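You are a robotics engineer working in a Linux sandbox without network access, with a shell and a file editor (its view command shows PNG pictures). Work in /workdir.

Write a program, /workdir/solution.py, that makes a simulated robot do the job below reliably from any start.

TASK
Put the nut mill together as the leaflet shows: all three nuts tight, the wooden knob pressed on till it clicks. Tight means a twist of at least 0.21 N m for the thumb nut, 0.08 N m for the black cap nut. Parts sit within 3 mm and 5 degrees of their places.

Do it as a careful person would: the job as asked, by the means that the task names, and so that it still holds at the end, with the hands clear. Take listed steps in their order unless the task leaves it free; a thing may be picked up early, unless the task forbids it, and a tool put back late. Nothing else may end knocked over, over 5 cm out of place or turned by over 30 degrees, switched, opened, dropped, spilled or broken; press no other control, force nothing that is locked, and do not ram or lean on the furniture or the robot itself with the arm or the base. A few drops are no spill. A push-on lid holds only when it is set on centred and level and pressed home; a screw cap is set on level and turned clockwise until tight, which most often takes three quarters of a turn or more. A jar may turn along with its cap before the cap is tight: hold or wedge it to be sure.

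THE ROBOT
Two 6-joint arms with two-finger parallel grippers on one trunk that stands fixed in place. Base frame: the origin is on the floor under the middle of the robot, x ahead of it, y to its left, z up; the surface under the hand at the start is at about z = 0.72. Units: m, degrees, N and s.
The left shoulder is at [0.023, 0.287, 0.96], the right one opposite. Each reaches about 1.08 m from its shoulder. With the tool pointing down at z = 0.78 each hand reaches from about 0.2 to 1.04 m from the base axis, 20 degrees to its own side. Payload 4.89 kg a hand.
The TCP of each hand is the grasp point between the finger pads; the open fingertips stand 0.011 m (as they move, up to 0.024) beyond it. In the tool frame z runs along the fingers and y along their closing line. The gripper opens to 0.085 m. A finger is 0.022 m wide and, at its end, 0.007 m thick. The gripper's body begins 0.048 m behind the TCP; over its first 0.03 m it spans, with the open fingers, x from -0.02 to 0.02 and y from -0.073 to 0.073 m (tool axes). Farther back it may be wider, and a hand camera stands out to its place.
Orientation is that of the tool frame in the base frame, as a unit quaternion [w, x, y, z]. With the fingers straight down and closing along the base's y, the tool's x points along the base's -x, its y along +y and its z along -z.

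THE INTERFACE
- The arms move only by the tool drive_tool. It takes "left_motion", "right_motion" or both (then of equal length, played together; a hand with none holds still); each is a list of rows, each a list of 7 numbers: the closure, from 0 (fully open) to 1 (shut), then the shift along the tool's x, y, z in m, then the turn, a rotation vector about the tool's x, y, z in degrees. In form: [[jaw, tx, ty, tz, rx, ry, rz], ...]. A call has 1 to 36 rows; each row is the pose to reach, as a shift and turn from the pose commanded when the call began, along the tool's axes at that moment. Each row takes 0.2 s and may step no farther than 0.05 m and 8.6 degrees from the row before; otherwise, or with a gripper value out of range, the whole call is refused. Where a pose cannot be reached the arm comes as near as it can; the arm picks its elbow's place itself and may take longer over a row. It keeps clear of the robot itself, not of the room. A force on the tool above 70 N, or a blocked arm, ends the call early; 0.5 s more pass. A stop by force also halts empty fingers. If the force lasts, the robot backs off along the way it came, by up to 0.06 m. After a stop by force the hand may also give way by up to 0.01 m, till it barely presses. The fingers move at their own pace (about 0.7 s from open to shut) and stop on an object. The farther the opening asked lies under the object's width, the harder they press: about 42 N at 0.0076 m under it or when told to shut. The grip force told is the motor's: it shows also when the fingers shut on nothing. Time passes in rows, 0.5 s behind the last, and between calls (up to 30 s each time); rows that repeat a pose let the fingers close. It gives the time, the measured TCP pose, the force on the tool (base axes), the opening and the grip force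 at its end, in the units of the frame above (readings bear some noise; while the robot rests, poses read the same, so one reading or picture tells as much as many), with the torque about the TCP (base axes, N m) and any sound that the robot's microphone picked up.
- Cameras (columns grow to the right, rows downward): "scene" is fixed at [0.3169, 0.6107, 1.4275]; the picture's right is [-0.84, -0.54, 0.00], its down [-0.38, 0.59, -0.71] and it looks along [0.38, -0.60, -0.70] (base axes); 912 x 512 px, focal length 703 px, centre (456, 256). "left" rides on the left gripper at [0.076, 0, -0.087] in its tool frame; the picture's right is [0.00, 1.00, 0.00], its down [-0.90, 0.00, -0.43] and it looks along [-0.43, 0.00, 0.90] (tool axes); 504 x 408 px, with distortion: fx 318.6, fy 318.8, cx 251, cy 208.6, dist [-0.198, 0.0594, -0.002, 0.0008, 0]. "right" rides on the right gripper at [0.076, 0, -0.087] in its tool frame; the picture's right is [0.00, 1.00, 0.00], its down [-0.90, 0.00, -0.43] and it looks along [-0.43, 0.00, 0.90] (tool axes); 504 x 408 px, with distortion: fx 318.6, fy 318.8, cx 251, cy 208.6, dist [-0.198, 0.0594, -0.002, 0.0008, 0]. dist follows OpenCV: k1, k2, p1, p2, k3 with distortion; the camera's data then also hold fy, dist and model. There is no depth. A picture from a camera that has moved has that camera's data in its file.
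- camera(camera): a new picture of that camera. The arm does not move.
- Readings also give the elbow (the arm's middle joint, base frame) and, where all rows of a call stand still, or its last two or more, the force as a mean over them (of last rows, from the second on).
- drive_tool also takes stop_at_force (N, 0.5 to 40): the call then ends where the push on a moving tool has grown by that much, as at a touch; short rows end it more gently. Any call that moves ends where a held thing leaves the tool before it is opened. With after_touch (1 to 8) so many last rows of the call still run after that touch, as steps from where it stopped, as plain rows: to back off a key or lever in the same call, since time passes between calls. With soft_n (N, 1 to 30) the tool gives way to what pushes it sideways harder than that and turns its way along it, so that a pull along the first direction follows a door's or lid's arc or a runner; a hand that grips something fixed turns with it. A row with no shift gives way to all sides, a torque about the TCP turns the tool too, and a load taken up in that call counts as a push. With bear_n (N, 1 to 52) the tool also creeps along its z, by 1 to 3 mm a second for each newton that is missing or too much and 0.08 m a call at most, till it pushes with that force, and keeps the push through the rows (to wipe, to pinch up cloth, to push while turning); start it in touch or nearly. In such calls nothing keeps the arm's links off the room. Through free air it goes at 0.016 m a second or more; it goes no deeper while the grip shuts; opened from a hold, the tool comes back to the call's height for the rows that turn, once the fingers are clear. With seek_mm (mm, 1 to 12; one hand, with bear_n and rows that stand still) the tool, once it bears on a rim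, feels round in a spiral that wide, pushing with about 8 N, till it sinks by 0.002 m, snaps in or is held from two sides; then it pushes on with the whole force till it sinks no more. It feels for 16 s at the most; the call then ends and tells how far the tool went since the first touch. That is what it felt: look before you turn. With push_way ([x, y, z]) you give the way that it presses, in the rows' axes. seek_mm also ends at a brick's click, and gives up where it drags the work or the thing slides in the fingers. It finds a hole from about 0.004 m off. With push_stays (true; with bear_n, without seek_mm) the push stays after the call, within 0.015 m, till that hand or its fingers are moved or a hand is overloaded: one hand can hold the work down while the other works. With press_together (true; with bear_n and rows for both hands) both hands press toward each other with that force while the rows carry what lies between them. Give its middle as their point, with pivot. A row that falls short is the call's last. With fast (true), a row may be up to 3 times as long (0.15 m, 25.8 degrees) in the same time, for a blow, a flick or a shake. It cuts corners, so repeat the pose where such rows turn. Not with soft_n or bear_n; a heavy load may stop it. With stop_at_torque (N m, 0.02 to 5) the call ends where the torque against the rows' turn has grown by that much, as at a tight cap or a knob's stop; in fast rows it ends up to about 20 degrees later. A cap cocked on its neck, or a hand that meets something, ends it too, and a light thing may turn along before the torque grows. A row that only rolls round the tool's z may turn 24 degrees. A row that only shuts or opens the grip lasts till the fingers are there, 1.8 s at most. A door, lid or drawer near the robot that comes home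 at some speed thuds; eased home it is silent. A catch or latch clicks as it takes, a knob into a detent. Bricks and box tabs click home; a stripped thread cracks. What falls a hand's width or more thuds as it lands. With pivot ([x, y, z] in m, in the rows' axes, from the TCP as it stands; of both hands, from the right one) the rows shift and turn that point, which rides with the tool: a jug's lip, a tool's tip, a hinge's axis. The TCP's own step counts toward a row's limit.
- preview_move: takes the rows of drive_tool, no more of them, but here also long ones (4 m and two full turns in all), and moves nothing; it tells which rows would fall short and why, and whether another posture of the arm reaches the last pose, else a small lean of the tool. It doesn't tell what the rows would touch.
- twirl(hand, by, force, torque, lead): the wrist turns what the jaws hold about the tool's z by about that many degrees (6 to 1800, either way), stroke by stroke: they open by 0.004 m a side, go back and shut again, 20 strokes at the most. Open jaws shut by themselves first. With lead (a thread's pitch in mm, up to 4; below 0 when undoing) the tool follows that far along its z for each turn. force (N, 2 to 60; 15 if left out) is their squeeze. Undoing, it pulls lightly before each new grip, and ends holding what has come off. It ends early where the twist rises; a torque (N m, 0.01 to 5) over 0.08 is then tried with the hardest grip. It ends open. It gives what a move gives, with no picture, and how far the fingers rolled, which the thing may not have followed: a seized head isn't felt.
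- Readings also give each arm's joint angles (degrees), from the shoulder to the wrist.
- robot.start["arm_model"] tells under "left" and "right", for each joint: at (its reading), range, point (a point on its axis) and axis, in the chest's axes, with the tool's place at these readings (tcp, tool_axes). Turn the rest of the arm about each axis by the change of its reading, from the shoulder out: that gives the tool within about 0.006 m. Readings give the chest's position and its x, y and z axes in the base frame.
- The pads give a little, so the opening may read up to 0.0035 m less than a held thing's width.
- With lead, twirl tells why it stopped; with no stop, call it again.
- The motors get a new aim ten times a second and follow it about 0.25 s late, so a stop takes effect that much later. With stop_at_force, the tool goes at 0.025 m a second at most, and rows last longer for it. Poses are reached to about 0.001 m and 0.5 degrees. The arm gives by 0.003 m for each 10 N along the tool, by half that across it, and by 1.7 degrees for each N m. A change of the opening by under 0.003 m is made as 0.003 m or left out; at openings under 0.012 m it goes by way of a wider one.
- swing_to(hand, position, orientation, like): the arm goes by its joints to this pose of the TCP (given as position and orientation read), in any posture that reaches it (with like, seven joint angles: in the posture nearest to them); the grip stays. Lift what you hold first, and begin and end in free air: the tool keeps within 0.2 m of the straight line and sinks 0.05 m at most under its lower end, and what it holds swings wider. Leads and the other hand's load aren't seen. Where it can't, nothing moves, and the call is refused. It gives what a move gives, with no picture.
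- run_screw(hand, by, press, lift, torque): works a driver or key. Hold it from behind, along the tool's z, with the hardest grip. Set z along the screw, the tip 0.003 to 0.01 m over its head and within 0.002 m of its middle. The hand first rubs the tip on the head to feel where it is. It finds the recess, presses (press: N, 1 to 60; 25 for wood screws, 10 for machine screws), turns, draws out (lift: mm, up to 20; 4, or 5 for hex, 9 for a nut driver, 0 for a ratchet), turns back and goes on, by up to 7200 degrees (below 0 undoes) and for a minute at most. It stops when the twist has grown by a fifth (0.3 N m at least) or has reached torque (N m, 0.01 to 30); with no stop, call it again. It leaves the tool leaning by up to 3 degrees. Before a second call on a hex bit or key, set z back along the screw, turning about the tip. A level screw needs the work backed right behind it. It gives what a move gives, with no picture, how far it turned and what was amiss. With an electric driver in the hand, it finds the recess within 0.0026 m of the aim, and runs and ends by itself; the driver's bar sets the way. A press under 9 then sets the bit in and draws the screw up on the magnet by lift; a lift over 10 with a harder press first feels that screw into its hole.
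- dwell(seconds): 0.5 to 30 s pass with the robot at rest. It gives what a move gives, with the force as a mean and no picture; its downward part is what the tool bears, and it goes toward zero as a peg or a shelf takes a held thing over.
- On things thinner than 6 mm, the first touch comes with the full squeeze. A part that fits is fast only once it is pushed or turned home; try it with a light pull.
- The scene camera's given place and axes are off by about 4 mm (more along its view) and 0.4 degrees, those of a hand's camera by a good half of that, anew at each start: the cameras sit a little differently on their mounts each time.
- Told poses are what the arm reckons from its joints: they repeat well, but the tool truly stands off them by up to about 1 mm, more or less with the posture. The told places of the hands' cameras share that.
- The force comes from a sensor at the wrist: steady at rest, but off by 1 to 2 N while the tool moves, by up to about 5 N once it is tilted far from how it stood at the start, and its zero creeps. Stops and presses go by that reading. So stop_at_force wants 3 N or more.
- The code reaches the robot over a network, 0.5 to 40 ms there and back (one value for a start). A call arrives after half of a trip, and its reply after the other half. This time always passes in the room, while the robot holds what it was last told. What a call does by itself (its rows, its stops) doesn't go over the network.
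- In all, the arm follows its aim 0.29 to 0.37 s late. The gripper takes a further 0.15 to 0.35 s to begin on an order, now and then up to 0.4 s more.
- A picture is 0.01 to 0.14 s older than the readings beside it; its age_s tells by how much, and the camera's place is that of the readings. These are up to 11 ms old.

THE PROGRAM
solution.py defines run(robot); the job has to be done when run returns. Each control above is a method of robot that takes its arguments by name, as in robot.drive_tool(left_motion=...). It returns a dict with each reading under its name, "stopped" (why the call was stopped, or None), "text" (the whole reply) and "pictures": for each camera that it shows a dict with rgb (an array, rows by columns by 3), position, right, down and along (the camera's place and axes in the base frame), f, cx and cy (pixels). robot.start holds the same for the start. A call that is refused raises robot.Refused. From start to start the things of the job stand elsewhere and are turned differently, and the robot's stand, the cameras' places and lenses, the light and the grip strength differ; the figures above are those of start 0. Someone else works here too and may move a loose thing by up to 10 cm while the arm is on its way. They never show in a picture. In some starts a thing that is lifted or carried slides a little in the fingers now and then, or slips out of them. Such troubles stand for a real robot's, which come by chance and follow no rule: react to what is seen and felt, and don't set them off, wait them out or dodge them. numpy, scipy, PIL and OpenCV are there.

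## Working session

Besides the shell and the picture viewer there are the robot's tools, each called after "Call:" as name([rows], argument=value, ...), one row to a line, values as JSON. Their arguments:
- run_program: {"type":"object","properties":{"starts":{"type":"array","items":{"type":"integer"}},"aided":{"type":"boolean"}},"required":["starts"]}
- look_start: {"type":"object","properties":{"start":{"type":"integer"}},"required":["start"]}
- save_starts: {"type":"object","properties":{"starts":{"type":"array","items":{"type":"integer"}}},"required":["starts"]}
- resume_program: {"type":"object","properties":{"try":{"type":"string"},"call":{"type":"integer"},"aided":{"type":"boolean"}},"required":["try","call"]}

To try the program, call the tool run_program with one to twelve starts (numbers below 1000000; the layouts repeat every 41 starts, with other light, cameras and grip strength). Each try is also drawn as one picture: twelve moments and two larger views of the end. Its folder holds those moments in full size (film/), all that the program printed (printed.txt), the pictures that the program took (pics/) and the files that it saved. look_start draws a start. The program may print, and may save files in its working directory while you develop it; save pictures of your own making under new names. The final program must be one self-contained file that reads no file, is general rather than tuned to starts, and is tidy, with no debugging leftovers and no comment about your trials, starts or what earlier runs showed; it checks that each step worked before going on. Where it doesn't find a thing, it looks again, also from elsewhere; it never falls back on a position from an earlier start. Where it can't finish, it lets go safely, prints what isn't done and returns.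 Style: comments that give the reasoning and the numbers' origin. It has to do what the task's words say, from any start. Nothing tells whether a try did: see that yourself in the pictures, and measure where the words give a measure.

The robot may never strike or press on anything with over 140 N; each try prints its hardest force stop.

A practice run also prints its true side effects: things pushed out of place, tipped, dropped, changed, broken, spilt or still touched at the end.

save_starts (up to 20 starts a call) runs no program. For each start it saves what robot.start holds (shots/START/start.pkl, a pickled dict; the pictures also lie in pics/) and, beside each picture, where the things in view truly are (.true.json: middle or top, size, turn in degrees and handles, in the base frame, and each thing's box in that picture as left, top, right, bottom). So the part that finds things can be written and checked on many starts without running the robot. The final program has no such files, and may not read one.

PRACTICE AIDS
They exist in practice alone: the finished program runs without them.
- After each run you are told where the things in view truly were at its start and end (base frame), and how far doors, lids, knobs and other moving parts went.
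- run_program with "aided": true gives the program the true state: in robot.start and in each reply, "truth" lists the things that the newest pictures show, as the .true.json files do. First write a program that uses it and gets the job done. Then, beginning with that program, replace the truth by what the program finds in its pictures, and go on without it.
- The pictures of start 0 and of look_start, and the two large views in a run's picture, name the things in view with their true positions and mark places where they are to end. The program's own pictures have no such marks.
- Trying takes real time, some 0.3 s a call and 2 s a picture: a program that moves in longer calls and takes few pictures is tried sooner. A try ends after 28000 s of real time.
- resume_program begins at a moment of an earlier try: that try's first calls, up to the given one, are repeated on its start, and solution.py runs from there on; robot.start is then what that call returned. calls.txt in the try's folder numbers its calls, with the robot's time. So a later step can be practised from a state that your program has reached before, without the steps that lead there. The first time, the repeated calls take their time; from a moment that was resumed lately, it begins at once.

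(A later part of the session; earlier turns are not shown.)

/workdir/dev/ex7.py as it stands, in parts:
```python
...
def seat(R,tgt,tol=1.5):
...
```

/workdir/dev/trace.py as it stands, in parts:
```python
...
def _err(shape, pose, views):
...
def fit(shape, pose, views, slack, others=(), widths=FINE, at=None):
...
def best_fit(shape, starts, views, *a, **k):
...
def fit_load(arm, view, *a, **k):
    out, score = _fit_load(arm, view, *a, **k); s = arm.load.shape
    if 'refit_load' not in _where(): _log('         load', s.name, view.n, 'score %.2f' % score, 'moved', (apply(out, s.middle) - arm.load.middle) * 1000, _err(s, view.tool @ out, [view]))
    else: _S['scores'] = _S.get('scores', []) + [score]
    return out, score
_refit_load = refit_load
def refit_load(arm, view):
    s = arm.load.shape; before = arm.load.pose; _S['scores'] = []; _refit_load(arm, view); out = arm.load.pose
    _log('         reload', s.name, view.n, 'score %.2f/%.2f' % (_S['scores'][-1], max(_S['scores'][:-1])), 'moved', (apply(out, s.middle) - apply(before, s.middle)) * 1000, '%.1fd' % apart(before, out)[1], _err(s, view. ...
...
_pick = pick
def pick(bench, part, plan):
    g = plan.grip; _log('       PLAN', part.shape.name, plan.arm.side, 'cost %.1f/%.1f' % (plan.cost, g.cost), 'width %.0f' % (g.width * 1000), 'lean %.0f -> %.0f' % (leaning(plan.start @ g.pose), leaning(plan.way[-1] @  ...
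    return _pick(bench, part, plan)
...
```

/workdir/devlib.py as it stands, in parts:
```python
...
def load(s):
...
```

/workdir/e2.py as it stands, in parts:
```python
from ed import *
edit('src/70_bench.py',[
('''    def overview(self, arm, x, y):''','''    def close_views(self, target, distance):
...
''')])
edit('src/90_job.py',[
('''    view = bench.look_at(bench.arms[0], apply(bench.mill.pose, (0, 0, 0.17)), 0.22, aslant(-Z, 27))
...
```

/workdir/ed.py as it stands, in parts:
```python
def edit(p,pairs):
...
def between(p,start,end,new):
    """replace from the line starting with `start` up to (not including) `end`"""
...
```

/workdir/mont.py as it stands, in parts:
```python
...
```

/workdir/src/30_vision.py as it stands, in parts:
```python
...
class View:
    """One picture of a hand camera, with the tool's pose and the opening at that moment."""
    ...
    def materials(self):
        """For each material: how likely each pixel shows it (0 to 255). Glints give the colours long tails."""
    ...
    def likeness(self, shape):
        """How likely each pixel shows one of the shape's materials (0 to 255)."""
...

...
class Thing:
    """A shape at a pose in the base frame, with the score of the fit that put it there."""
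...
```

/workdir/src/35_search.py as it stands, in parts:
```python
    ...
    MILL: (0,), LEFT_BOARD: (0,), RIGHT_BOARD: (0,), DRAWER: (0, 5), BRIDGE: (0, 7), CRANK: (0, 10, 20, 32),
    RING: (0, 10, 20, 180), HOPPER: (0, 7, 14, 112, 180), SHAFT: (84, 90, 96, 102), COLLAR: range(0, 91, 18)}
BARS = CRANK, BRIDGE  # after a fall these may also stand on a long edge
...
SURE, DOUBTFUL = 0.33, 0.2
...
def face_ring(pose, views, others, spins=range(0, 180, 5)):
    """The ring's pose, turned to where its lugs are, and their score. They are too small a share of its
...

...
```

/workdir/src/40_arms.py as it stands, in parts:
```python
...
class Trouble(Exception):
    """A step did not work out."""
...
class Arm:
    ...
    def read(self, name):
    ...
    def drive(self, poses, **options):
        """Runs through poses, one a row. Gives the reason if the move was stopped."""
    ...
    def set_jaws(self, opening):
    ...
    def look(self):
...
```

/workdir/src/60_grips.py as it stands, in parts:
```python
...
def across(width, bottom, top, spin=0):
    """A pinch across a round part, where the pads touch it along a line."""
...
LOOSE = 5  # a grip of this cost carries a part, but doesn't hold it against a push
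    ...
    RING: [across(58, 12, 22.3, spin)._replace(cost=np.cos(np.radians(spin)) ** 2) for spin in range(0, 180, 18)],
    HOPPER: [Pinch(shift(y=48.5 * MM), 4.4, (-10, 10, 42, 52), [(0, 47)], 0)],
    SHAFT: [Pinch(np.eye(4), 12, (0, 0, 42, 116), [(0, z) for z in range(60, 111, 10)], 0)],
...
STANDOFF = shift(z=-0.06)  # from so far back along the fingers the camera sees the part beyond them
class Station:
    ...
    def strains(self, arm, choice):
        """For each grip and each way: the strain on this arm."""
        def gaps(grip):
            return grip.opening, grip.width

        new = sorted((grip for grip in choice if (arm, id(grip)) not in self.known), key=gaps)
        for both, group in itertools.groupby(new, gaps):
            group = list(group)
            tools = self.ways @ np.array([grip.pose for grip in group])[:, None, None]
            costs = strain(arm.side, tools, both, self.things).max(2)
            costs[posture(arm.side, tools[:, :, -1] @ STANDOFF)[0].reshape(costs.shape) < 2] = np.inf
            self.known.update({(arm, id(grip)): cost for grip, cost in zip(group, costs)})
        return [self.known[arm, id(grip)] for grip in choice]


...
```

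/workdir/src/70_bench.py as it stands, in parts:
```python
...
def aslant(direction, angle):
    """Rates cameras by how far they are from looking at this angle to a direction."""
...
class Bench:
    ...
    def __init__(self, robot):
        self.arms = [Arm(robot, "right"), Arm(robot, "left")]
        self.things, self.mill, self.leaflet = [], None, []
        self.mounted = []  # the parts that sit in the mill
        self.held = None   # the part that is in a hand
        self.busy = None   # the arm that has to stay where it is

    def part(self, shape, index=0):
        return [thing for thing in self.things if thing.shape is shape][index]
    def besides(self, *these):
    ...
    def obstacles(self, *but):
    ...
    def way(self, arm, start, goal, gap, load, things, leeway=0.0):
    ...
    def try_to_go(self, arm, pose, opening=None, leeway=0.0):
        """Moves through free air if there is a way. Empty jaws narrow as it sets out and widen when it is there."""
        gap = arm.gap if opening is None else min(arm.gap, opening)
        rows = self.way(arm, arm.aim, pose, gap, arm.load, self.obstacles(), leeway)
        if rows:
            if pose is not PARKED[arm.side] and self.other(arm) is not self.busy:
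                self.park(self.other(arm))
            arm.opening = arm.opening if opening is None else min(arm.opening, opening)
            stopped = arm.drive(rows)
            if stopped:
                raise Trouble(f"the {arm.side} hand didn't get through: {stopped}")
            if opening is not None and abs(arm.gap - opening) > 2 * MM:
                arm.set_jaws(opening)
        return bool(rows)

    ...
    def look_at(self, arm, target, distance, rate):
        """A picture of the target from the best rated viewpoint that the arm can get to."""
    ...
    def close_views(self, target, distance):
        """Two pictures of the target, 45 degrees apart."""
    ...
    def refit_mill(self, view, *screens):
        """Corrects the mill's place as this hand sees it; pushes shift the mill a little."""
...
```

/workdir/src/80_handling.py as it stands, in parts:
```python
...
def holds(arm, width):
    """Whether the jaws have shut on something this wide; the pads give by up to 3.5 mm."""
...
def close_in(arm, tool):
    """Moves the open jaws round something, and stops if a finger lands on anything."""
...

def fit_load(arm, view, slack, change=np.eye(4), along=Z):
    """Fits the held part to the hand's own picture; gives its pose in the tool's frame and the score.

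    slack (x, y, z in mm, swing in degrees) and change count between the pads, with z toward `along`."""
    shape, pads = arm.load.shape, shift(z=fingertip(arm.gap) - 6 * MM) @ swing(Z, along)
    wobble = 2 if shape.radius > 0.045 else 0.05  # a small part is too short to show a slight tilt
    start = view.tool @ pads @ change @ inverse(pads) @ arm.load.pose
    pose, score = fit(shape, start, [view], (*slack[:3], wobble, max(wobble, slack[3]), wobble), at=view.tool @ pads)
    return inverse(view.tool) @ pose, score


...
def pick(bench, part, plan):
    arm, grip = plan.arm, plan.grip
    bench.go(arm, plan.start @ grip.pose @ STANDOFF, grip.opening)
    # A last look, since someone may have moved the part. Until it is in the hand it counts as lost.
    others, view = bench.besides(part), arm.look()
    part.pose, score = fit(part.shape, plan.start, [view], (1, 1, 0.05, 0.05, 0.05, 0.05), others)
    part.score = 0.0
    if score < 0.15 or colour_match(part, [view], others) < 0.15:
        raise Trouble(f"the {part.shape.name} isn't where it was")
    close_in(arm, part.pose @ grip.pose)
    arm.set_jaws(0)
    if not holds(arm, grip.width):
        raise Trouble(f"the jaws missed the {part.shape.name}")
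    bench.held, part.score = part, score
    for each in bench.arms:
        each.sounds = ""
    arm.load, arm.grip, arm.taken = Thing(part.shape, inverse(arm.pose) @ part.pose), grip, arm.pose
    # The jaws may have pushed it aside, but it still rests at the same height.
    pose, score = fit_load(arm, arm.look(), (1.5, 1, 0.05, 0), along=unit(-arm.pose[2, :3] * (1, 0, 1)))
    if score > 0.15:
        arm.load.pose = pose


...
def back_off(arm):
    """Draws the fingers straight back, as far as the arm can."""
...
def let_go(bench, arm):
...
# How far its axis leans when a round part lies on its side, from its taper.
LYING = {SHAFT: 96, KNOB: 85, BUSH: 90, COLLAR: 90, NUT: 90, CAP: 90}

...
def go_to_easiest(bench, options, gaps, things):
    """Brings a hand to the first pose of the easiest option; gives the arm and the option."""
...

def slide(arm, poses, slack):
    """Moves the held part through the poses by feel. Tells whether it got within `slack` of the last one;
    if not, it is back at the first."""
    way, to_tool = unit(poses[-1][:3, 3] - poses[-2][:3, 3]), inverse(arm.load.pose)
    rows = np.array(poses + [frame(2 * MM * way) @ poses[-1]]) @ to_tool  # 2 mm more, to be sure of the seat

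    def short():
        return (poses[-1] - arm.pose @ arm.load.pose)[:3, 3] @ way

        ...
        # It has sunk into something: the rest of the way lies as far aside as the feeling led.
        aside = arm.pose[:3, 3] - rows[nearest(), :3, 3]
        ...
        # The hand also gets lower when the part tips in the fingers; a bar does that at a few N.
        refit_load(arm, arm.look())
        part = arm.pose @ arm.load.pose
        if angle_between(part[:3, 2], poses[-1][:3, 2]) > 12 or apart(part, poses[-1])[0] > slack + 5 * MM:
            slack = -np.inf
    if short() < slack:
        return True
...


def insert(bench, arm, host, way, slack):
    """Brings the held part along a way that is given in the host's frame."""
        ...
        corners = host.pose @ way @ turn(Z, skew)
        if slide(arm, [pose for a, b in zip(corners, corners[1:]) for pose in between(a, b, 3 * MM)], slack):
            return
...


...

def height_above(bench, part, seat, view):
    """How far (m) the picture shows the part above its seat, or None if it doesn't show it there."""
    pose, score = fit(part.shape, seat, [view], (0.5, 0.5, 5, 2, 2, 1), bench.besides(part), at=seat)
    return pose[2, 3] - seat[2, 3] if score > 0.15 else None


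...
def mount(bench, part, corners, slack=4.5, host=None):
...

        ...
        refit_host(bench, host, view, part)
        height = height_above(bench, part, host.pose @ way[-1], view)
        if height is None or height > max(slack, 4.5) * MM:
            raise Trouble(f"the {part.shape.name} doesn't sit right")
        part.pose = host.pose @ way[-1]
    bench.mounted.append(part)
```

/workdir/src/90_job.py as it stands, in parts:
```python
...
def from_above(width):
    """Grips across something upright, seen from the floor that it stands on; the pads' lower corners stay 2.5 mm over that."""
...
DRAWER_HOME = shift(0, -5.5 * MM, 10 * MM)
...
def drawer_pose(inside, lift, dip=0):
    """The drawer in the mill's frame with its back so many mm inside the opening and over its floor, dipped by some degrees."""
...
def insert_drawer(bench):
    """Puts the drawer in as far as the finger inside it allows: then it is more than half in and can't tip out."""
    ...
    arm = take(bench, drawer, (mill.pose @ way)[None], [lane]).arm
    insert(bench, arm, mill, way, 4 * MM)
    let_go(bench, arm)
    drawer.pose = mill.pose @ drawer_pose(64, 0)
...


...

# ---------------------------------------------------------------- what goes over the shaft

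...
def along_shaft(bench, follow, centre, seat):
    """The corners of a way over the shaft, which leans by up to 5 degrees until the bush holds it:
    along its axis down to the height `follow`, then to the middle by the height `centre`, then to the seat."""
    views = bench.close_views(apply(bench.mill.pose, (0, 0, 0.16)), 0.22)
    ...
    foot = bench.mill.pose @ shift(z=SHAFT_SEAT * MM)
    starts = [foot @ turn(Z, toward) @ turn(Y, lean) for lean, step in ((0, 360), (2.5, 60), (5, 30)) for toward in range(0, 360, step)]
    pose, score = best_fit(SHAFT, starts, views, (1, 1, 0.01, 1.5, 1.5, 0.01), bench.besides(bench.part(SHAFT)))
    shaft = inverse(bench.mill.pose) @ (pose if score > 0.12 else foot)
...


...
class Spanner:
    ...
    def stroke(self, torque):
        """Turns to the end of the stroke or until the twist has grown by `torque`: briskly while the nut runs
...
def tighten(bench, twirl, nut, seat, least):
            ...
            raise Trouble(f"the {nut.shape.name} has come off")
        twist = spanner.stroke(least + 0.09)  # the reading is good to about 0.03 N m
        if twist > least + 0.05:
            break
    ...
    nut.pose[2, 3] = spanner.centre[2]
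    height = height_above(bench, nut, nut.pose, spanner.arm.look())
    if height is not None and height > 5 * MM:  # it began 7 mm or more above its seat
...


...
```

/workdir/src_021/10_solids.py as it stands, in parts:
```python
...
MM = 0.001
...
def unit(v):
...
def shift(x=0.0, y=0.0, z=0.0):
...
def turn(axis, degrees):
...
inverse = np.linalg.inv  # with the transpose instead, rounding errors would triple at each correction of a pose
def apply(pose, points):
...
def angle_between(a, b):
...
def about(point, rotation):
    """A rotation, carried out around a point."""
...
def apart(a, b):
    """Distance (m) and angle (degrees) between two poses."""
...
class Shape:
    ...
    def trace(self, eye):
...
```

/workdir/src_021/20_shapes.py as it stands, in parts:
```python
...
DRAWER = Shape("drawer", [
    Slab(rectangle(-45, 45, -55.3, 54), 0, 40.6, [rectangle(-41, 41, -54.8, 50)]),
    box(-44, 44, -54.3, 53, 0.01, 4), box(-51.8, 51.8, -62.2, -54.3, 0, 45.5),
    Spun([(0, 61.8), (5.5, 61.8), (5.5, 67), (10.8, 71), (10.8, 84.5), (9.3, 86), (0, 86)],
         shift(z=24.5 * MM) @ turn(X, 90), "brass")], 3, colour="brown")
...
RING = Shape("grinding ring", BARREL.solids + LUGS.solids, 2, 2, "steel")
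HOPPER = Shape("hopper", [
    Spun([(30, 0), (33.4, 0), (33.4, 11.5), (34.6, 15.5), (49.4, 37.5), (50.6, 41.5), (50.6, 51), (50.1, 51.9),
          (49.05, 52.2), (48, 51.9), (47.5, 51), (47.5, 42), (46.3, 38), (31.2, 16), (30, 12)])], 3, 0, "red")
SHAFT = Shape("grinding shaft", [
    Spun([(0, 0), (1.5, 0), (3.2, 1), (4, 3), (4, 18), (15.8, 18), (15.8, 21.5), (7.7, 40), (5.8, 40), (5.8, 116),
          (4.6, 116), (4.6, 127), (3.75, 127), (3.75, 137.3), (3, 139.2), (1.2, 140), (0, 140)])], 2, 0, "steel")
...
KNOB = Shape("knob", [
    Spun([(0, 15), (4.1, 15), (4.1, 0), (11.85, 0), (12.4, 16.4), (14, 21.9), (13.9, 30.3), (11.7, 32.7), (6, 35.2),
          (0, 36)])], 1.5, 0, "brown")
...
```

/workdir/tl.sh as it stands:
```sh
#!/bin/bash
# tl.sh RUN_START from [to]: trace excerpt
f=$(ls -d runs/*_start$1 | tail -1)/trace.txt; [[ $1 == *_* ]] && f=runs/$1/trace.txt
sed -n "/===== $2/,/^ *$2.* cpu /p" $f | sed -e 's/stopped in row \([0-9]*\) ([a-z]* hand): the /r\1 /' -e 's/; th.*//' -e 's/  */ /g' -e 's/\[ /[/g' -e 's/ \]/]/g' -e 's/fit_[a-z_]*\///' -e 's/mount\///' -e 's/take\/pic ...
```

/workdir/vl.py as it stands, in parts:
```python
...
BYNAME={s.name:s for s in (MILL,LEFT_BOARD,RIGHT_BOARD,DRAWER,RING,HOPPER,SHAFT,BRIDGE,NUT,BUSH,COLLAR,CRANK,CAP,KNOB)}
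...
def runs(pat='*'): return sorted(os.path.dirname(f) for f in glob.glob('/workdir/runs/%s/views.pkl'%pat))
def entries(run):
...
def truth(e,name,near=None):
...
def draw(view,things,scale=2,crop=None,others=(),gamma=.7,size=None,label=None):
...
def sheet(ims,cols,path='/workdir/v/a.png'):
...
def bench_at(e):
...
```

```bash
cd /workdir; cp -r src src_022; cat ed.py; cat > e1.py <<'EOF'
from ed import *
between('src/90_job.py', '    insert(bench, arm, mill, way, 4 * MM)\n', '# ---------------------------------------------------------------- what goes over the shaft', '''    insert(bench, arm, mill, way, 9 * MM)
    let_go(bench, arm)
    bench.mounted.append(drawer)


def find_drawer(bench):
    """Looks how far the drawer is in; gives the distance from its place. While most of its weight
    is outside, it tips over the edge of the base plate."""
    drawer, mill = bench.part(DRAWER), bench.mill
    front = apply(drawer.pose, (0, -0.06, 0.02))
    view = bench.look_at(bench.last_used, front, 0.25, aslant(unit(mill.pose[:3, 1] - 2 * Z), 0))
    bench.refit_mill(view)
    starts = [mill.pose @ about((0, -0.074, 0.01), turn(X, tip)) @ drawer_pose(inside, 0)
              for inside in range(108, 20, -5) for tip in ((0, 3, 6) if inside < 70 else (0,))]
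    drawer.pose, drawer.score = best_fit(DRAWER, starts, [view], (0.5, 4, 0.3, 1, 0.05, 0.5), [mill])
    if drawer.score < 0.15:
        bench.mounted.remove(drawer)
        raise Trouble("the drawer isn't in the mill")
    return apart(drawer.pose, mill.pose @ DRAWER_HOME)[0]


def push_drawer(bench):
    """Takes the drawer by its knob, lifts it level, since its back would else catch on the bar
    under the shaft's cup, and pushes it home."""
    drawer, mill, width, opening = bench.part(DRAWER), bench.mill, 0.0216, 0.034
    level = mill.pose @ shift(0, apply(inverse(mill.pose), drawer.pose[:3, 3])[1], 11 * MM)
    home = mill.pose @ DRAWER_HOME @ shift(0, 2 * MM, MM)
    holds_ = [shift(0, -0.08, 0.0125) @ turn(Z, spin) @ grip for spin in (90, -90) for grip in from_above(width)]
    options = [[drawer.pose @ grip @ STANDOFF, drawer.pose @ grip, level @ grip, home @ grip] for grip in holds_]
    arm, (_, at_knob, lifted, pushed) = go_to_easiest(bench, options, (opening, width), bench.obstacles(drawer))
    close_in(arm, at_knob)
    arm.set_jaws(0)
    if holds(arm, width):
        arm.drive(between(at_knob, lifted, 3 * MM) + between(lifted, pushed, 3 * MM), stop_at_force=8)
        drawer.pose = arm.pose @ inverse(at_knob) @ drawer.pose
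    arm.set_jaws(opening)
    back_off(arm)


def fit_drawer(bench):
    if bench.part(DRAWER) not in bench.mounted:
        insert_drawer(bench)
    if find_drawer(bench) > 2 * MM:
        push_drawer(bench)
        if find_drawer(bench) > 2 * MM:
            raise Trouble("the drawer isn't shut")


''')
edit('src/90_job.py', [
('holds_ = [', 'choice = ['), ('for grip in holds_]', 'for grip in choice]'),
('''    starts = [foot @ turn(Z, toward) @ turn(Y, lean) for lean, step in ((0, 360), (2.5, 60), (5, 30)) for toward in range(0, 360, step)]
    pose, score = best_fit(SHAFT, starts, views,''', '''    pose, score = best_fit(SHAFT, foot @ SHAFT_LEANS, views,'''),
('''    """The corners of a way over the shaft, which leans by up to 5 degrees until the bush holds it:
    along its axis down to the height `follow`, then to the middle by the height `centre`, then to the seat."""''',
'''    """The corners of a way over the leaning shaft: along its axis down to the height `follow`,
    then to the middle by the height `centre`, then to the seat."""'''),
('''spanner.stroke(least + 0.09)  # the reading is good to about 0.03 N m
        if twist > least + 0.05:''', '''spanner.stroke(least + 0.13)
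        if twist > least + 0.1:  # a leaning hand's reading may be off by that much'''),
('height_above(bench, nut, nut.pose, spanner.arm.look())', 'height_above(bench, nut, nut.pose, [spanner.arm.look()])'),
])
edit('src/70_bench.py', [
('''        self.busy = None   # the arm that has to stay where it is
''', '''        self.busy = None   # the arm that has to stay where it is
        self.last_used = self.arms[0]
'''),
('''            arm.opening = arm.opening if opening is None else min(arm.opening, opening)
''', '''            self.last_used = arm
            arm.opening = arm.opening if opening is None else min(arm.opening, opening)
'''),
])
edit('src/80_handling.py', [
('''def fit_load(arm, view, slack, change=np.eye(4), along=Z):''', '''def fit_load(arm, view, screens, slack, change=np.eye(4), along=Z):'''),
('''wobble), at=view.tool @ pads)''', '''wobble), screens, at=view.tool @ pads)'''),
('''fit_load(arm, arm.look(), (1.5, 1, 0.05, 0), along''', '''fit_load(arm, arm.look(), [], (1.5, 1, 0.05, 0), along'''),
('''def slide(arm, poses, slack):''', '''def slide(bench, arm, poses, slack):'''),
('''        refit_load(arm, arm.look())
        part = arm.pose @ arm.load.pose
        if angle_between(part[:3, 2], poses[-1][:3, 2]) > 12 or apart(part, poses[-1])[0] > slack + 5 * MM:
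            slack = -np.inf
''', '''        seen = refit_load(arm, arm.look(), [bench.mill] + bench.mounted)
        part = arm.pose @ arm.load.pose
        beside = np.linalg.norm(np.cross((part - poses[-1])[:3, 3], way))
        if (groped and not seen) or beside > 8 * MM or angle_between(part[:3, 2], poses[-1][:3, 2]) > 12:
            slack = -np.inf
'''),
('''if slide(arm, [pose''', '''if slide(bench, arm, [pose'''),
('''def height_above(bench, part, seat, view):
    """How far (m) the picture shows the part above its seat, or None if it doesn't show it there."""
    pose, score = fit(part.shape, seat, [view], (0.5, 0.5, 5, 2, 2, 1), bench.besides(part), at=seat)
''', '''# Until the bush holds it, the shaft leans by up to 5 degrees.
SHAFT_LEANS = np.array([turn(Z, toward) @ turn(Y, lean) for lean, step in ((0, 360), (2.5, 60), (5, 30))
                        for toward in range(0, 360, step)])


def height_above(bench, part, seat, views):
    """How far (m) the pictures show the part above its seat, or None if they don't show it there."""
    starts = seat @ SHAFT_LEANS if part.shape is SHAFT else [seat]
    pose, score = best_fit(part.shape, starts, views, (0.5, 0.5, 5, 2, 2, 1), bench.besides(part))
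'''),
('''        height = height_above(bench, part, host.pose @ way[-1], view)
        if height is None or height > max(slack, 4.5) * MM:
            raise Trouble(f"the {part.shape.name} doesn't sit right")
        part.pose = host.pose @ way[-1]
''', '''        seat = host.pose @ way[-1]
        height = height_above(bench, part, seat, [view])
        if height is None:
            height = height_above(bench, part, seat, bench.close_views(part.middle, 0.22))
        if height is None or height > max(slack, 4.5) * MM:
            raise Trouble(f"the {part.shape.name} doesn't sit right")
        part.pose = seat
'''),
('LYING = {SHAFT: 96, KNOB: 85,', 'LYING = {SHAFT: 96, HOPPER: 67.5, KNOB: 85,'),
])
between('src/80_handling.py', 'def refit_load(arm, view):', 'def pick(', '''def refit_load(arm, view, screens=()):
    """Corrects the held part's pose, and tells whether the picture shows it. One picture hardly tells how far off
    a thing is, so it is only asked what may have happened: nothing, a slide along gravity, or a swing between the pads."""
    def merit(found):
        return found[1] * (1 - apart(found[0], arm.load.pose)[1] / 100)  # a wide swing needs stronger evidence

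    tried = functools.partial(fit_load, arm, view, screens)
    downs = [unit(-tool[2, :3] * (1, 0, 1)) for tool in (view.tool, arm.taken)]
    step = np.degrees(3 * MM / arm.load.shape.radius)
    moves = [tried((0.4, 0.5, 1, 2), shift(z=far * MM), down)
             for down in downs[:1 + (angle_between(*downs) > 15)] for far in range(-4, 11, 2)]
    moves += [tried((0.4, 0.5, 0.4, step), turn(Y, k * step)) for k in range(-8, 9) if abs(k * step) < 35]
    if arm.load.shape.radius > 0.045:  # a long part does show its distance, so any slide can be told
        moves += [tried((2, 0.5, 2, 3), shift(x * MM, 0, z * MM)) for x in (-6, -3, 0, 3, 6) for z in (0, 3)]
    (pose, score), moved = tried((0.3, 0.5, 0.3, 0)), max(moves, key=merit)
    if merit(moved) > max(DOUBTFUL, 1.15 * score + 0.03):
        pose, score = moved
    if score < 0.15:
        return False
    arm.load.pose = pose
    if arm.load.shape is RING:  # it may roll between the pads; its lugs show that to about a degree
        turned, score = face_ring(view.tool @ pose, [view], screens, range(-12, 13, 3))
        if score > 0.2 and apart(turned, view.tool @ pose)[1] > 2:
            arm.load.pose = inverse(view.tool) @ turned
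    return True


''')
edit('src/35_search.py', [('HOPPER: (0, 7, 14, 112, 180)', 'HOPPER: (0, 7, 14, 61, 68, 75, 180)')])
edit('src/60_grips.py', [('[(0, 47)], 0)],', '[(0, 47)], 0), across(66.8, 0, 11.5)._replace(cost=LOOSE)],')])
edit('dev/trace.py', [
('''def refit_load(arm, view):
    s = arm.load.shape; before = arm.load.pose; _S['scores'] = []; _refit_load(arm, view); out''', '''def refit_load(arm, view, *a):
    s = arm.load.shape; before = arm.load.pose; _S['scores'] = []; seen = _refit_load(arm, view, *a); out'''),
('''_err(s, view.tool @ out, [view]))
_settle''', '''_err(s, view.tool @ out, [view]))
    return seen
_settle''')])
EOF
python e1.py; cat > t62.py <<'EOF'
"""after-grope refits with screens; drawer finds; shaft height"""
from vl import *
class A: pass
for r in runs('02[12]*'):
    E=entries(r); taken=None
    for e in E:
        if e['where'].endswith('pick') and e['load']: taken=e['pose']
        if e['load'] and e['where'].endswith('slide'):
            a=A(); a.load=Thing(BYNAME[e['load'][0]],e['load'][1].copy()); a.gap=e['gap']; a.taken=taken; v=view(e); b=bench_at(e)
            out=[]
            for scr in ([],[b.mill]+b.mounted):
                a.load.pose=e['load'][1].copy(); c=time.time(); seen=refit_load(a,v,scr)
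                sc=fit_load(a,v,scr,(0.01,0.01,0.01,0))[1]; t=truth(e,e['load'][0],apply(v.tool,a.load.middle))
                out.append('%s %.2f err %s tilt %.0f/%s %.1fs'%(int(seen),sc,t and (apply(v.tool,a.load.middle)-t['centre'])*1000,angle_between((v.tool@a.load.pose)[:3,2],Z),t and t.get('tilt'),time.time()-c))
            print(os.path.basename(r)[9:],e['n'],e['load'][0][-6:],' | '.join(out),flush=True)
EOF
python t62.py
```

```text
def edit(p,pairs):
    s=open(p).read()
    for a,b in pairs:
        assert s.count(a)==1,(s.count(a),a)
        s=s.replace(a,b)
    open(p,'w').write(s)
def between(p,start,end,new):
    """replace from the line starting with `start` up to (not including) `end`"""
    s=open(p).read(); assert s.count(start)==1,(s.count(start),start)
    i=s.index(start); j=s.index(end,i+1) if end else len(s)
    open(p,'w').write(s[:i]+new+s[j:])
104 69 mb nut 1 0.46 err [ 0.4 -1.  -0.1] tilt 0/0 0.3s | 1 0.48 err [ 0.4 -1.  -0.1] tilt 0/0 0.9s
120 86 bush 1 0.30 err [ 0.   0.1 -0.9] tilt 0/0 0.4s | 1 0.38 err [ 0.   0.1 -0.9] tilt 0/0 0.4s
85 26 drawer 1 0.21 err [-0.3 -1.  -1.9] tilt 2/1 1.2s | 1 0.39 err [-0.3 -1.  -1.9] tilt 2/1 1.8s
85 33 g ring 1 0.48 err [ 0.2  0.2 -0.7] tilt 3/4 0.9s | 1 0.48 err [ 0.2  0.2 -0.7] tilt 3/4 1.4s
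88 30 drawer 1 0.38 err [-0.1  0.8  1.2] tilt 1/1 0.7s | 1 0.38 err [-0.1  0.8  1.2] tilt 1/1 1.5s
89 30 drawer 1 0.27 err [0.8 0.7 1. ] tilt 1/2 1.0s | 1 0.44 err [0.9 0.8 1.3] tilt 1/2 1.8s
89 57  shaft 0 0.05 err [-0.3  0.6 -1.8] tilt 1/3 1.0s | 1 0.22 err [-2.   4.2 -2.2] tilt 1/3 2.3s
89 146 knob 1 0.35 err [ 1.   0.9 -0.9] tilt 1/4 0.5s | 1 0.35 err [ 1.   0.9 -0.9] tilt 1/4 0.5s
92 95 ap nut 1 0.44 err [-0.  -0.1  0.2] tilt 0/1 0.3s | 1 0.44 err [-0.  -0.1  0.2] tilt 0/1 0.3s
96 62 mb nut 1 0.40 err [ 0.4  0.2 -1.3] tilt 0/0 1.0s | 1 0.40 err [ 0.4  0.2 -1.3] tilt 0/0 1.5s
124 106 bridge 1 0.41 err [-0.5 -0.4 -1. ] tilt 0/0 1.0s | 1 0.44 err [-0.5 -0.4 -1. ] tilt 0/0 3.7s
124 161 crank 1 0.50 err [ 0.5  1.5 -0.9] tilt 1/1 1.1s | 1 0.50 err [ 0.5  1.5 -0.9] tilt 1/1 2.4s
125 52 bridge 1 0.54 err [-0.6  0.4  0. ] tilt 0/0 1.0s | 1 0.65 err [-0.6  0.4  0. ] tilt 0/0 3.5s
125 90 bush 1 0.25 err [ 0.2 -0.3 -0.4] tilt 0/0 0.4s | 1 0.30 err [ 0.2 -0.3 -0.4] tilt 0/0 0.5s
125 115 crank 1 0.52 err [ 0.9  0.3 -0.2] tilt 1/1 0.7s | 1 0.55 err [ 0.9  0.3 -0.2] tilt 1/1 1.1s
125 122 ap nut 1 0.41 err [0.3 0.4 0. ] tilt 1/1 0.3s | 1 0.41 err [0.3 0.4 0. ] tilt 1/1 0.4s
127 48 bridge 1 0.45 err [ 0.  -0.4 -0.6] tilt 0/0 0.8s | 1 0.57 err [ 0.  -0.4 -0.6] tilt 0/0 1.9s
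127 97 crank 1 0.45 err [-0.5  0.7 -0.1] tilt 0/0 0.7s | 1 0.47 err [-0.5  0.7 -0.1] tilt 0/0 1.0s
127 115 ap nut 1 0.33 err [ 0.7  1.  -1.1] tilt 1/1 0.4s | 1 0.33 err [ 0.7  1.  -1.1] tilt 1/1 0.3s
127 131 knob 1 0.21 err [ 0.  -0.1  0.7] tilt 1/2 0.5s | 0 0.10 err [-0.  -0.1 -0.1] tilt 1/2 0.6s
128 86 bridge 1 0.47 err [ 0.2 -0.6 -0.3] tilt 0/0 0.9s | 1 0.57 err [ 0.2 -0.6 -0.3] tilt 0/0 1.9s
128 147 crank 1 0.51 err [-0.3 -0.2 -0. ] tilt 1/1 0.7s | 1 0.54 err [-0.3 -0.2 -0. ] tilt 1/1 1.0s
128 154 ap nut 1 0.34 err [-0.3 -1.   0. ] tilt 0/0 0.3s | 1 0.34 err [-0.3 -1.   0. ] tilt 0/0 0.4s
134 82 bridge 1 0.39 err [ 0.2 -0.3 -0. ] tilt 1/0 0.8s | 1 0.48 err [ 0.2 -0.3 -0. ] tilt 1/0 1.6s
134 126 crank 1 0.49 err [-0.3  0.1  1.5] tilt 1/2 0.8s | 1 0.51 err [-0.3  0.1  1.5] tilt 1/2 1.0s
141 34 drawer 1 0.35 err [0.4 0.1 1.9] tilt 1/0 1.2s | 1 0.37 err [0.4 0.1 1.9] tilt 2/0 2.8s
141 80 bridge 1 0.41 err [ 0.8 -0.3  1.2] tilt 0/0 0.8s | 1 0.51 err [ 0.8 -0.3  1.2] tilt 0/0 3.3s
141 87 mb nut 1 0.47 err [ 2.5 -0.4  0.3] tilt 1/0 0.6s | 1 0.47 err [ 2.5 -0.4  0.3] tilt 1/0 1.0s
141 132 crank 1 0.50 err [ 0.2 -0.1  1.6] tilt 1/1 1.1s | 1 0.53 err [ 0.2 -0.1  1.6] tilt 1/1 1.9s
144 158 bridge 1 0.43 err [-0.2  0.  -0.2] tilt 0/0 1.0s | 1 0.53 err [-0.2  0.  -0.2] tilt 0/0 3.2s
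144 196 crank 1 0.48 err [0.7 0.2 1.1] tilt 2/2 1.2s | 1 0.51 err [0.7 0.2 1.1] tilt 2/2 1.2s
145 88 bridge 1 0.50 err [-0.   0.5  0.8] tilt 0/0 0.7s | 1 0.62 err [-0.   0.5  0.8] tilt 0/0 2.0s
145 134 bush 1 0.19 err [-1.5  0.   0. ] tilt 0/0 0.3s | 1 0.25 err [-1.5  0.  -0. ] tilt 0/0 0.5s
145 148 crank 1 0.55 err [0.5 0.8 0.7] tilt 1/1 0.6s | 1 0.58 err [0.5 0.9 0.7] tilt 1/1 1.0s
145 155 ap nut 1 0.45 err [0.7 0.7 0.3] tilt 0/1 0.3s | 1 0.45 err [0.7 0.7 0.3] tilt 0/1 0.4s
146 52 bridge 1 0.49 err [-0.3 -0.4  0.6] tilt 1/0 0.7s | 1 0.60 err [-0.3 -0.4  0.6] tilt 0/0 2.0s
146 88 bush 0 0.05 err [1.7 0.1 0. ] tilt 0/3 0.4s | 0 0.07 err [1.7 0.1 0. ] tilt 0/3 0.8s
146 102 crank 1 0.48 err [-0.7  0.1  0.2] tilt 0/0 0.7s | 1 0.51 err [-0.7  0.1  0.2] tilt 0/0 1.0s
146 136 knob 0 0.06 err [-0.3  1.1 -4.2] tilt 2/36 0.4s | 0 0.06 err [-0.3  1.1 -4.2] tilt 2/36 0.5s
154 71 bridge 1 0.42 err [ 0.6 -0.4 -0.4] tilt 0/0 0.8s | 1 0.52 err [ 0.6 -0.4 -0.4] tilt 0/0 3.3s
154 96 bush 1 0.20 err [-0.3  0.2 -0.7] tilt 0/0 0.4s | 1 0.31 err [-0.3  0.2 -0.7] tilt 0/0 0.5s
154 110 crank 1 0.47 err [ 0.4 -0.4  0.4] tilt 1/1 1.1s | 1 0.50 err [ 0.3 -0.3  0.4] tilt 1/1 2.2s
160 67 bridge 1 0.39 err [ 0.1  0.2 -0.4] tilt 0/0 1.0s | 1 0.49 err [ 0.1  0.2 -0.5] tilt 0/0 3.7s
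160 74 mb nut 1 0.52 err [-0.4  0.6  0.2] tilt 0/0 0.4s | 1 0.52 err [-0.4  0.6  0.2] tilt 0/0 0.6s
160 119 crank 1 0.47 err [-1.2  0.6  1. ] tilt 1/0 1.4s | 1 0.51 err [-1.2  0.6  1. ] tilt 1/0 1.9s
163 59 bridge 1 0.54 err [0.1 0.2 0.2] tilt 0/0 1.0s | 1 0.70 err [0.1 0.2 0.2] tilt 0/0 3.1s
163 109 crank 1 0.60 err [-0.1  1.1 -0.2] tilt 1/1 1.0s | 1 0.63 err [-0.1  1.1 -0.2] tilt 1/1 2.1s
163 116 ap nut 1 0.43 err [-0.1 -1.3 -0.5] tilt 0/1 0.7s | 1 0.43 err [-0.1 -1.3 -0.5] tilt 0/1 0.7s
```

```bash
cd /workdir; cat > t63.py <<'EOF'
from vl import *
ims=[]
for s,n in ((127,130),(127,131),(146,135),(146,87),(146,88),(145,134)):
    e=entries(s)[n]; v=view(e); t=Thing(BYNAME[e['load'][0]], v.tool@e['load'][1])
    ims.append(draw(v,[t],3,crop=150,label='%d/%d'%(s,n)))
    v.rgb=np.repeat(v.likeness(t.shape)[...,None],3,2)
    ims.append(draw(v,[t],3,crop=150,gamma=1))
sheet(ims,4)
EOF
python t63.py; ./tl.sh 146 bush 150 | grep -v "look_at\|park/go" | tail -14
```

```text
 980.2 r [134.2 105.7 32.2] off [0.2 -0. -0.] 0.4d F [-0.4 -0.3 1.8] Mz 0.04 gap 27.9 pick/set_jaws 
 load bush 86 score 0.35 moved [-1.1 0.1 0.1] ERR [0.5 0.3 -1.2] tilt 56/57
 987.2 r [4.5 -12.9 251.7] off [0.4 -0.1 0.2] 0.3d F [-0.6 -0.6 1.1] Mz 0.02 gap 27.9 insert/carry/carry/go 
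 reload bush 87 score 0.25/0.26 moved [0.1 -0.2 0.1] 0.0d ERR [1.6 0.5 0.6] tilt 0/1
 fit mill body refit_mill [87] score 0.35 moved [-0. 0.6 0.] 0.1d ERR [-0.1 0.4 -0.6] tilt 0/0
 994.6 r [3.7 -13.7 180.2] off [0.1 0. 9.1] 0.3d F [0.6 -0.1 1.1] Mz 0.00 gap 27.9 insert/slide STOP r30 force on the tool 
 998.9 r [3.4 -12.2 174.9] off [1.5 0.3 -5.3] 1.0d F [-0.9 -0.2 2.3] Mz -0.01 gap 27.9 insert/slide/press STOP stopped in row 3 (right hand): it sank 
1000.1 r [3.3 -12. 175.] off [0.2 0.1 3.9] 0.3d F [-0.4 -0.6 8.5] Mz 0.01 gap 27.9 insert/slide 
 reload bush 88 score 0.05/0.14 moved [0. 0. 0.] 0.0d ERR [1.7 0.1 0.] tilt 0/3
1002.4 r [3.3 -12. 175.] off [0.2 0.1 3.9] 0.3d F [-0.8 -0.4 1.4] Mz -0.01 gap 38.8 let_go/set_jaws 
1003.9 r [16.7 -62.1 200.7] off [0.5 -0.1 -2.1] 0.3d F [0.9 -0.1 0.1] Mz 0.00 gap 38.8 let_go/back_off 
 fit mill body refit_mill [89] score 0.48 moved [-0.3 -0.3 -0.] 0.2d ERR [-0.4 0.1 -0.7] tilt 0/0
 fit bush height_above [89] score 0.28 moved [0. -0.1 0.2] 0.3d ERR [-0.5 0.2 0.3] tilt 0/0
 bush cpu 16 rss 306 mounts 
```

View /workdir/v/a.png

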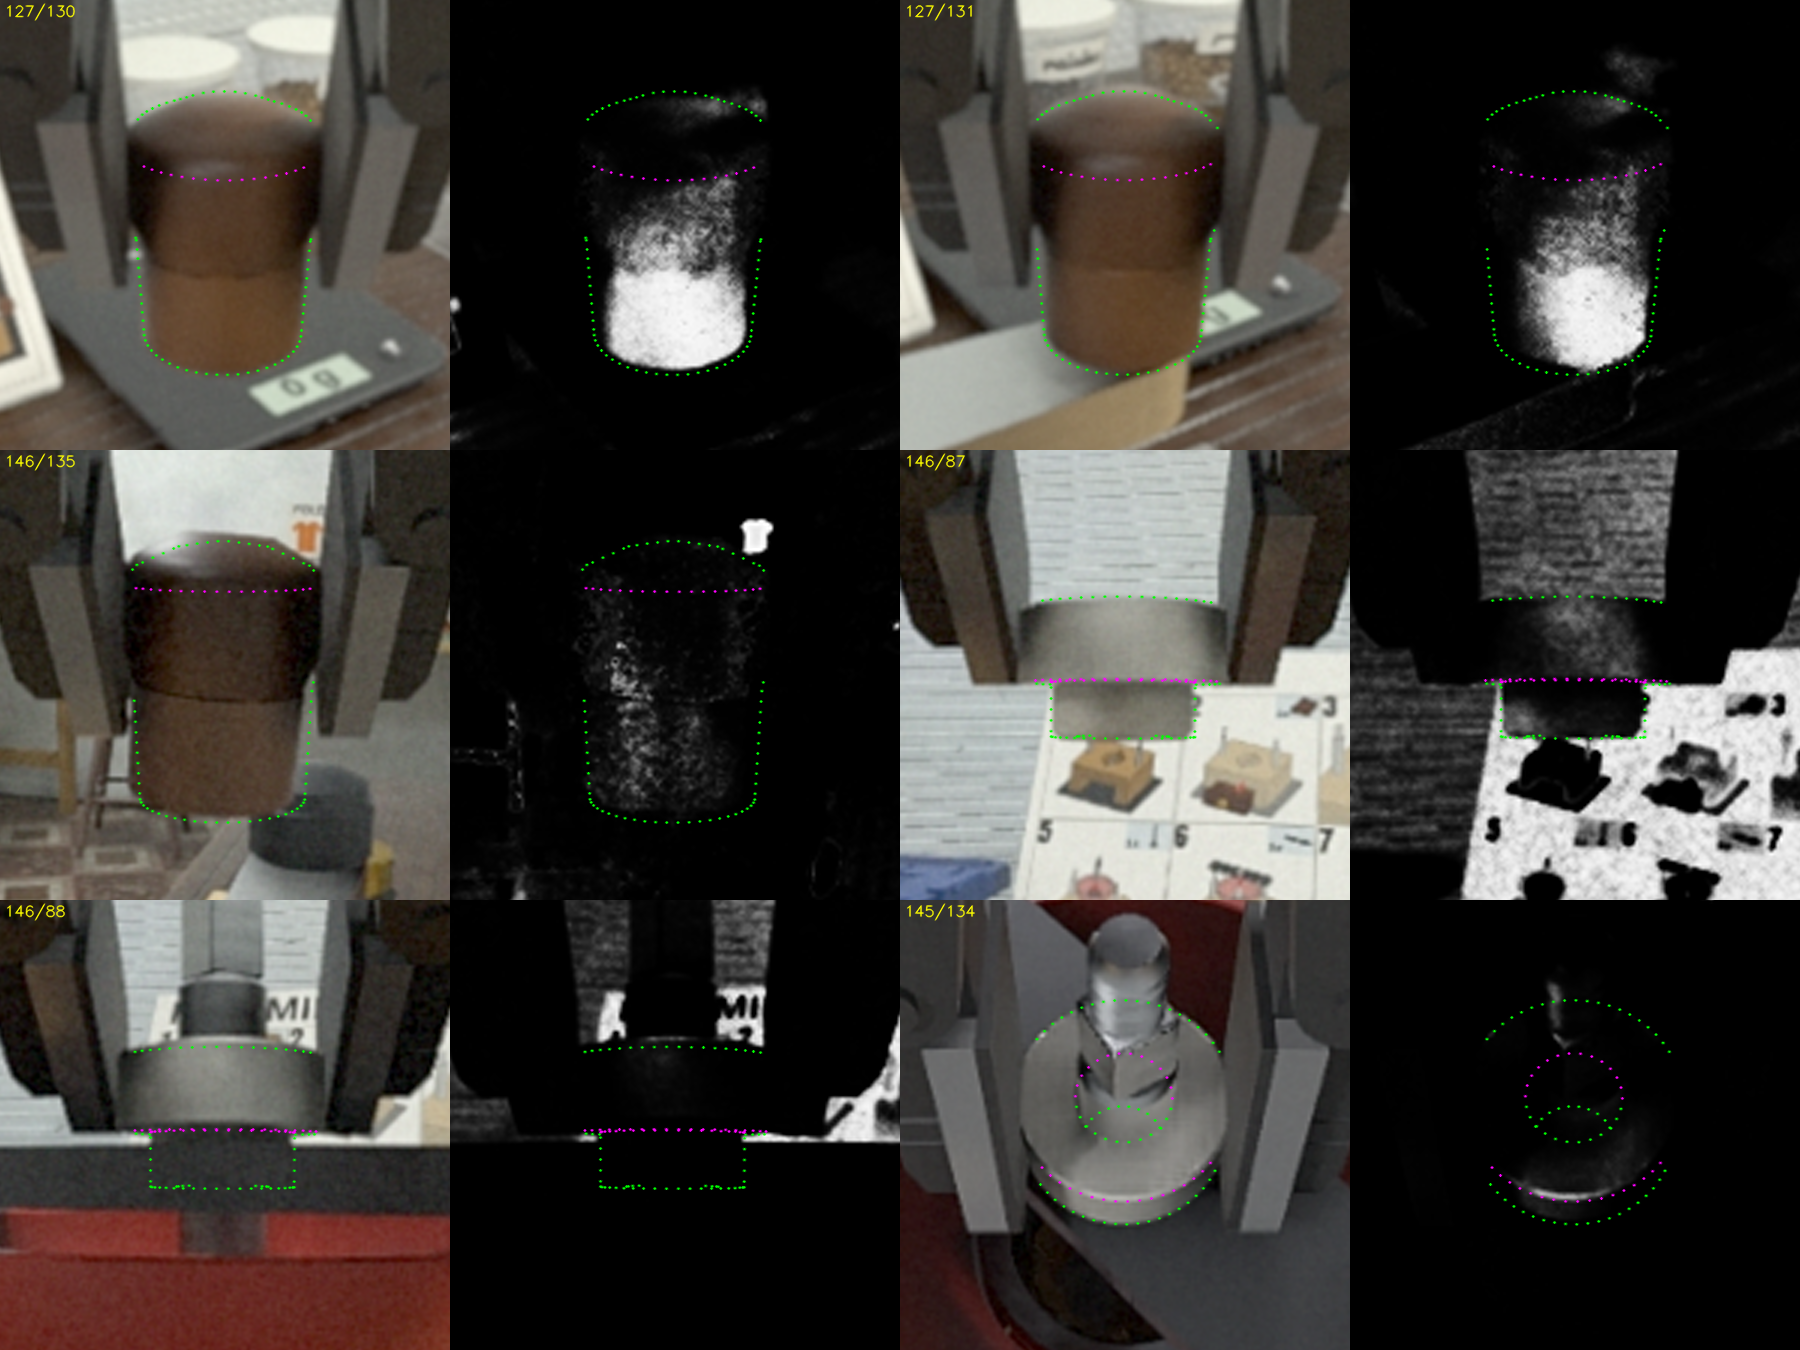

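```bash
cd /workdir; grep -n "colours" src/10_solids.py; cat > t62.py <<'EOF'
"""in-hand refits with shade colours"""
from vl import *
import vl
class A: pass
SH={"brown":"table","white":"steel"}
old=View.likeness
def shaded(self,shape): return functools.reduce(cv2.add,(self.materials[c] for c in set(shape.colours)|{SH[c] for c in shape.colours if c in SH}))
src=open('src/80_handling.py').read(); i=src.index('def fit_load'); j=src.index('def refit_load')
name=sys.argv[1]
for r in runs('02[12]*'):
    E=entries(r); taken=None
    for e in E:
        if e['where'].endswith('pick') and e['load']: taken=e['pose']
        if e['load'] and e['load'][0]==name and e['where'].endswith(('slide','insert')):
            a=A(); a.load=Thing(BYNAME[e['load'][0]],e['load'][1].copy()); a.gap=e['gap']; a.taken=taken; v=view(e); b=bench_at(e)
            out=[]; scr=[b.mill]+b.mounted if e['where'].endswith('slide') else []
            for mode in range(3 if name=='knob' else 2):
                View.likeness=shaded if mode else old
                exec(src[i:j].replace('0.045','0.045 or shape is KNOB') if mode==2 else src[i:j],vl.__dict__)
                a.load.pose=e['load'][1].copy(); seen=refit_load(a,v,scr)
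                sc=fit_load(a,v,scr,(0.01,0.01,0.01,0))[1]; t=truth(e,e['load'][0],apply(v.tool,a.load.middle))
                out.append('%s %.2f err %.1f tilt %2.0f'%(int(seen),sc,np.linalg.norm((apply(v.tool,a.load.middle)-t['centre'])[:2])*1000 if t else -1,angle_between((v.tool@a.load.pose)[:3,2],Z)))
            print('%4s %3d %s'%(os.path.basename(r)[9:],e['n'],e['where'][-5:]),' | '.join(out),'true',t and t.get('tilt'),flush=True)
EOF
python t62.py knob > v/o1.txt & python t62.py bush > v/o2.txt; wait; cat v/o1.txt v/o2.txt
```

```text
255:        self.colours = {solid.colour or colour for solid in solids}
352:        """The face points that show from the eye, and their colours' names."""
353:        rows, colours = self.faces
357:        return rows[shown, :3], colours[shown]
 120 118 nsert 1 0.20 err 0.2 tilt  2 | 1 0.44 err 0.2 tilt  2 | 1 0.45 err 0.3 tilt  2 true 3
  82 107 nsert 1 0.20 err 1.7 tilt  0 | 1 0.42 err 1.7 tilt  0 | 1 0.43 err 1.6 tilt  0 true 2
  88 127 nsert 1 0.34 err 0.3 tilt  2 | 1 0.49 err 0.3 tilt  2 | 1 0.47 err 0.4 tilt  1 true 2
  89 145 nsert 1 0.33 err 1.1 tilt  1 | 1 0.42 err 1.1 tilt  1 | 1 0.44 err 1.1 tilt  1 true 2
  89 146 slide 1 0.35 err 1.3 tilt  1 | 1 0.41 err 1.3 tilt  1 | 1 0.40 err 1.3 tilt  1 true 4
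  92 110 nsert 1 0.54 err 0.6 tilt  1 | 1 0.62 err 0.6 tilt  1 | 1 0.62 err 0.6 tilt  1 true 1
  96 106 nsert 1 0.31 err 1.2 tilt  1 | 1 0.70 err 1.2 tilt  1 | 1 0.70 err 1.2 tilt  1 true 1
 124 180 nsert 1 0.26 err 0.6 tilt  1 | 1 0.46 err 0.5 tilt  1 | 1 0.50 err 0.6 tilt  1 true 2
 125 153 nsert 1 0.23 err 0.7 tilt  1 | 1 0.42 err 0.7 tilt  1 | 1 0.43 err 0.6 tilt  2 true 1
 127 130 nsert 1 0.24 err 0.4 tilt  1 | 1 0.38 err 0.4 tilt  1 | 1 0.38 err 0.4 tilt  2 true 2
 127 131 slide 0 0.10 err 0.1 tilt  1 | 1 0.36 err 4.2 tilt  1 | 1 0.37 err 4.3 tilt  0 true 2
 128 171 nsert 1 0.49 err 0.6 tilt  2 | 1 0.56 err 0.5 tilt  2 | 1 0.55 err 0.5 tilt  2 true 3
 134 147 nsert 1 0.27 err 0.3 tilt  1 | 1 0.55 err 0.3 tilt  1 | 1 0.58 err 0.6 tilt  2 true 2
 141 151 nsert 1 0.39 err 1.1 tilt  3 | 1 0.52 err 1.1 tilt  3 | 1 0.52 err 1.1 tilt  3 true 2
 146 135 nsert 0 0.06 err 0.5 tilt  2 | 1 0.36 err 1.4 tilt 24 | 1 0.43 err 0.9 tilt  9 true 4
 146 136 slide 0 0.06 err 1.2 tilt  2 | 1 0.24 err 1.4 tilt  2 | 1 0.26 err 1.2 tilt  2 true 36
 154 142 nsert 1 0.30 err 0.3 tilt  1 | 1 0.36 err 0.4 tilt  1 | 1 0.37 err 0.4 tilt  1 true 1
 160 138 nsert 1 0.30 err 0.2 tilt  2 | 1 0.41 err 0.3 tilt  2 | 1 0.41 err 0.3 tilt  3 true 2
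 163 129 nsert 1 0.44 err 0.5 tilt  1 | 1 0.57 err 0.5 tilt  1 | 1 0.58 err 0.5 tilt  1 true 1
 120  85 nsert 1 0.43 err 0.4 tilt  0 | 1 0.49 err 0.4 tilt  0 true 0
 120  86 slide 1 0.38 err 0.1 tilt  0 | 1 0.44 err 0.1 tilt  0 true 0
 121  75 nsert 1 0.58 err 0.5 tilt  0 | 1 0.57 err 0.6 tilt  0 true 0
  82  71 nsert 1 0.35 err 0.5 tilt  0 | 1 0.46 err 0.5 tilt  0 true 0
  85  89 nsert 1 0.27 err 0.5 tilt  0 | 1 0.38 err 0.5 tilt  0 true 1
  88  95 nsert 1 0.53 err 0.9 tilt  0 | 1 0.53 err 0.9 tilt  0 true 0
  89 100 nsert 1 0.20 err 0.9 tilt  0 | 1 0.37 err 0.9 tilt  0 true 0
  92  75 nsert 1 0.51 err 0.8 tilt  1 | 1 0.48 err 0.8 tilt  1 true 1
  96  72 nsert 1 0.40 err 0.6 tilt  0 | 1 0.53 err 0.6 tilt  0 true 1
 124 147 nsert 1 0.23 err 0.8 tilt  0 | 1 0.39 err 0.8 tilt  0 true 2
 125  89 nsert 1 0.45 err 0.3 tilt  0 | 1 0.63 err 0.4 tilt  0 true 0
 125  90 slide 1 0.30 err 0.4 tilt  0 | 1 0.43 err 0.3 tilt  0 true 0
 127  72 nsert 1 0.40 err 0.8 tilt  0 | 1 0.44 err 0.7 tilt  0 true 0
 128 110 nsert 1 0.52 err 0.9 tilt  0 | 1 0.57 err 0.9 tilt  0 true 0
 134 112 nsert 1 0.49 err 0.6 tilt  0 | 1 0.53 err 0.6 tilt  0 true 0
 141 118 nsert 1 0.54 err 1.4 tilt  1 | 1 0.55 err 1.4 tilt  1 true 0
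 144 182 nsert 1 0.35 err 0.2 tilt  0 | 1 0.46 err 0.2 tilt  0 true 0
 145 133 nsert 1 0.35 err 0.7 tilt  0 | 1 0.54 err 0.7 tilt  0 true 0
 145 134 slide 1 0.25 err 1.5 tilt  0 | 1 0.46 err 1.5 tilt  0 true 0
 146  87 nsert 1 0.25 err 1.7 tilt  0 | 1 0.40 err 1.7 tilt  0 true 1
 146  88 slide 0 0.07 err 1.7 tilt  0 | 1 0.35 err 1.9 tilt  2 true 3
 154  95 nsert 1 0.44 err 0.6 tilt  0 | 1 0.49 err 0.6 tilt  0 true 0
 154  96 slide 1 0.31 err 0.4 tilt  0 | 1 0.55 err 0.3 tilt  0 true 0
 160 105 nsert 1 0.38 err 0.3 tilt  0 | 1 0.43 err 0.4 tilt  0 true 0
 163  83 nsert 1 0.31 err 0.4 tilt  0 | 1 0.52 err 0.4 tilt  0 true 0
```

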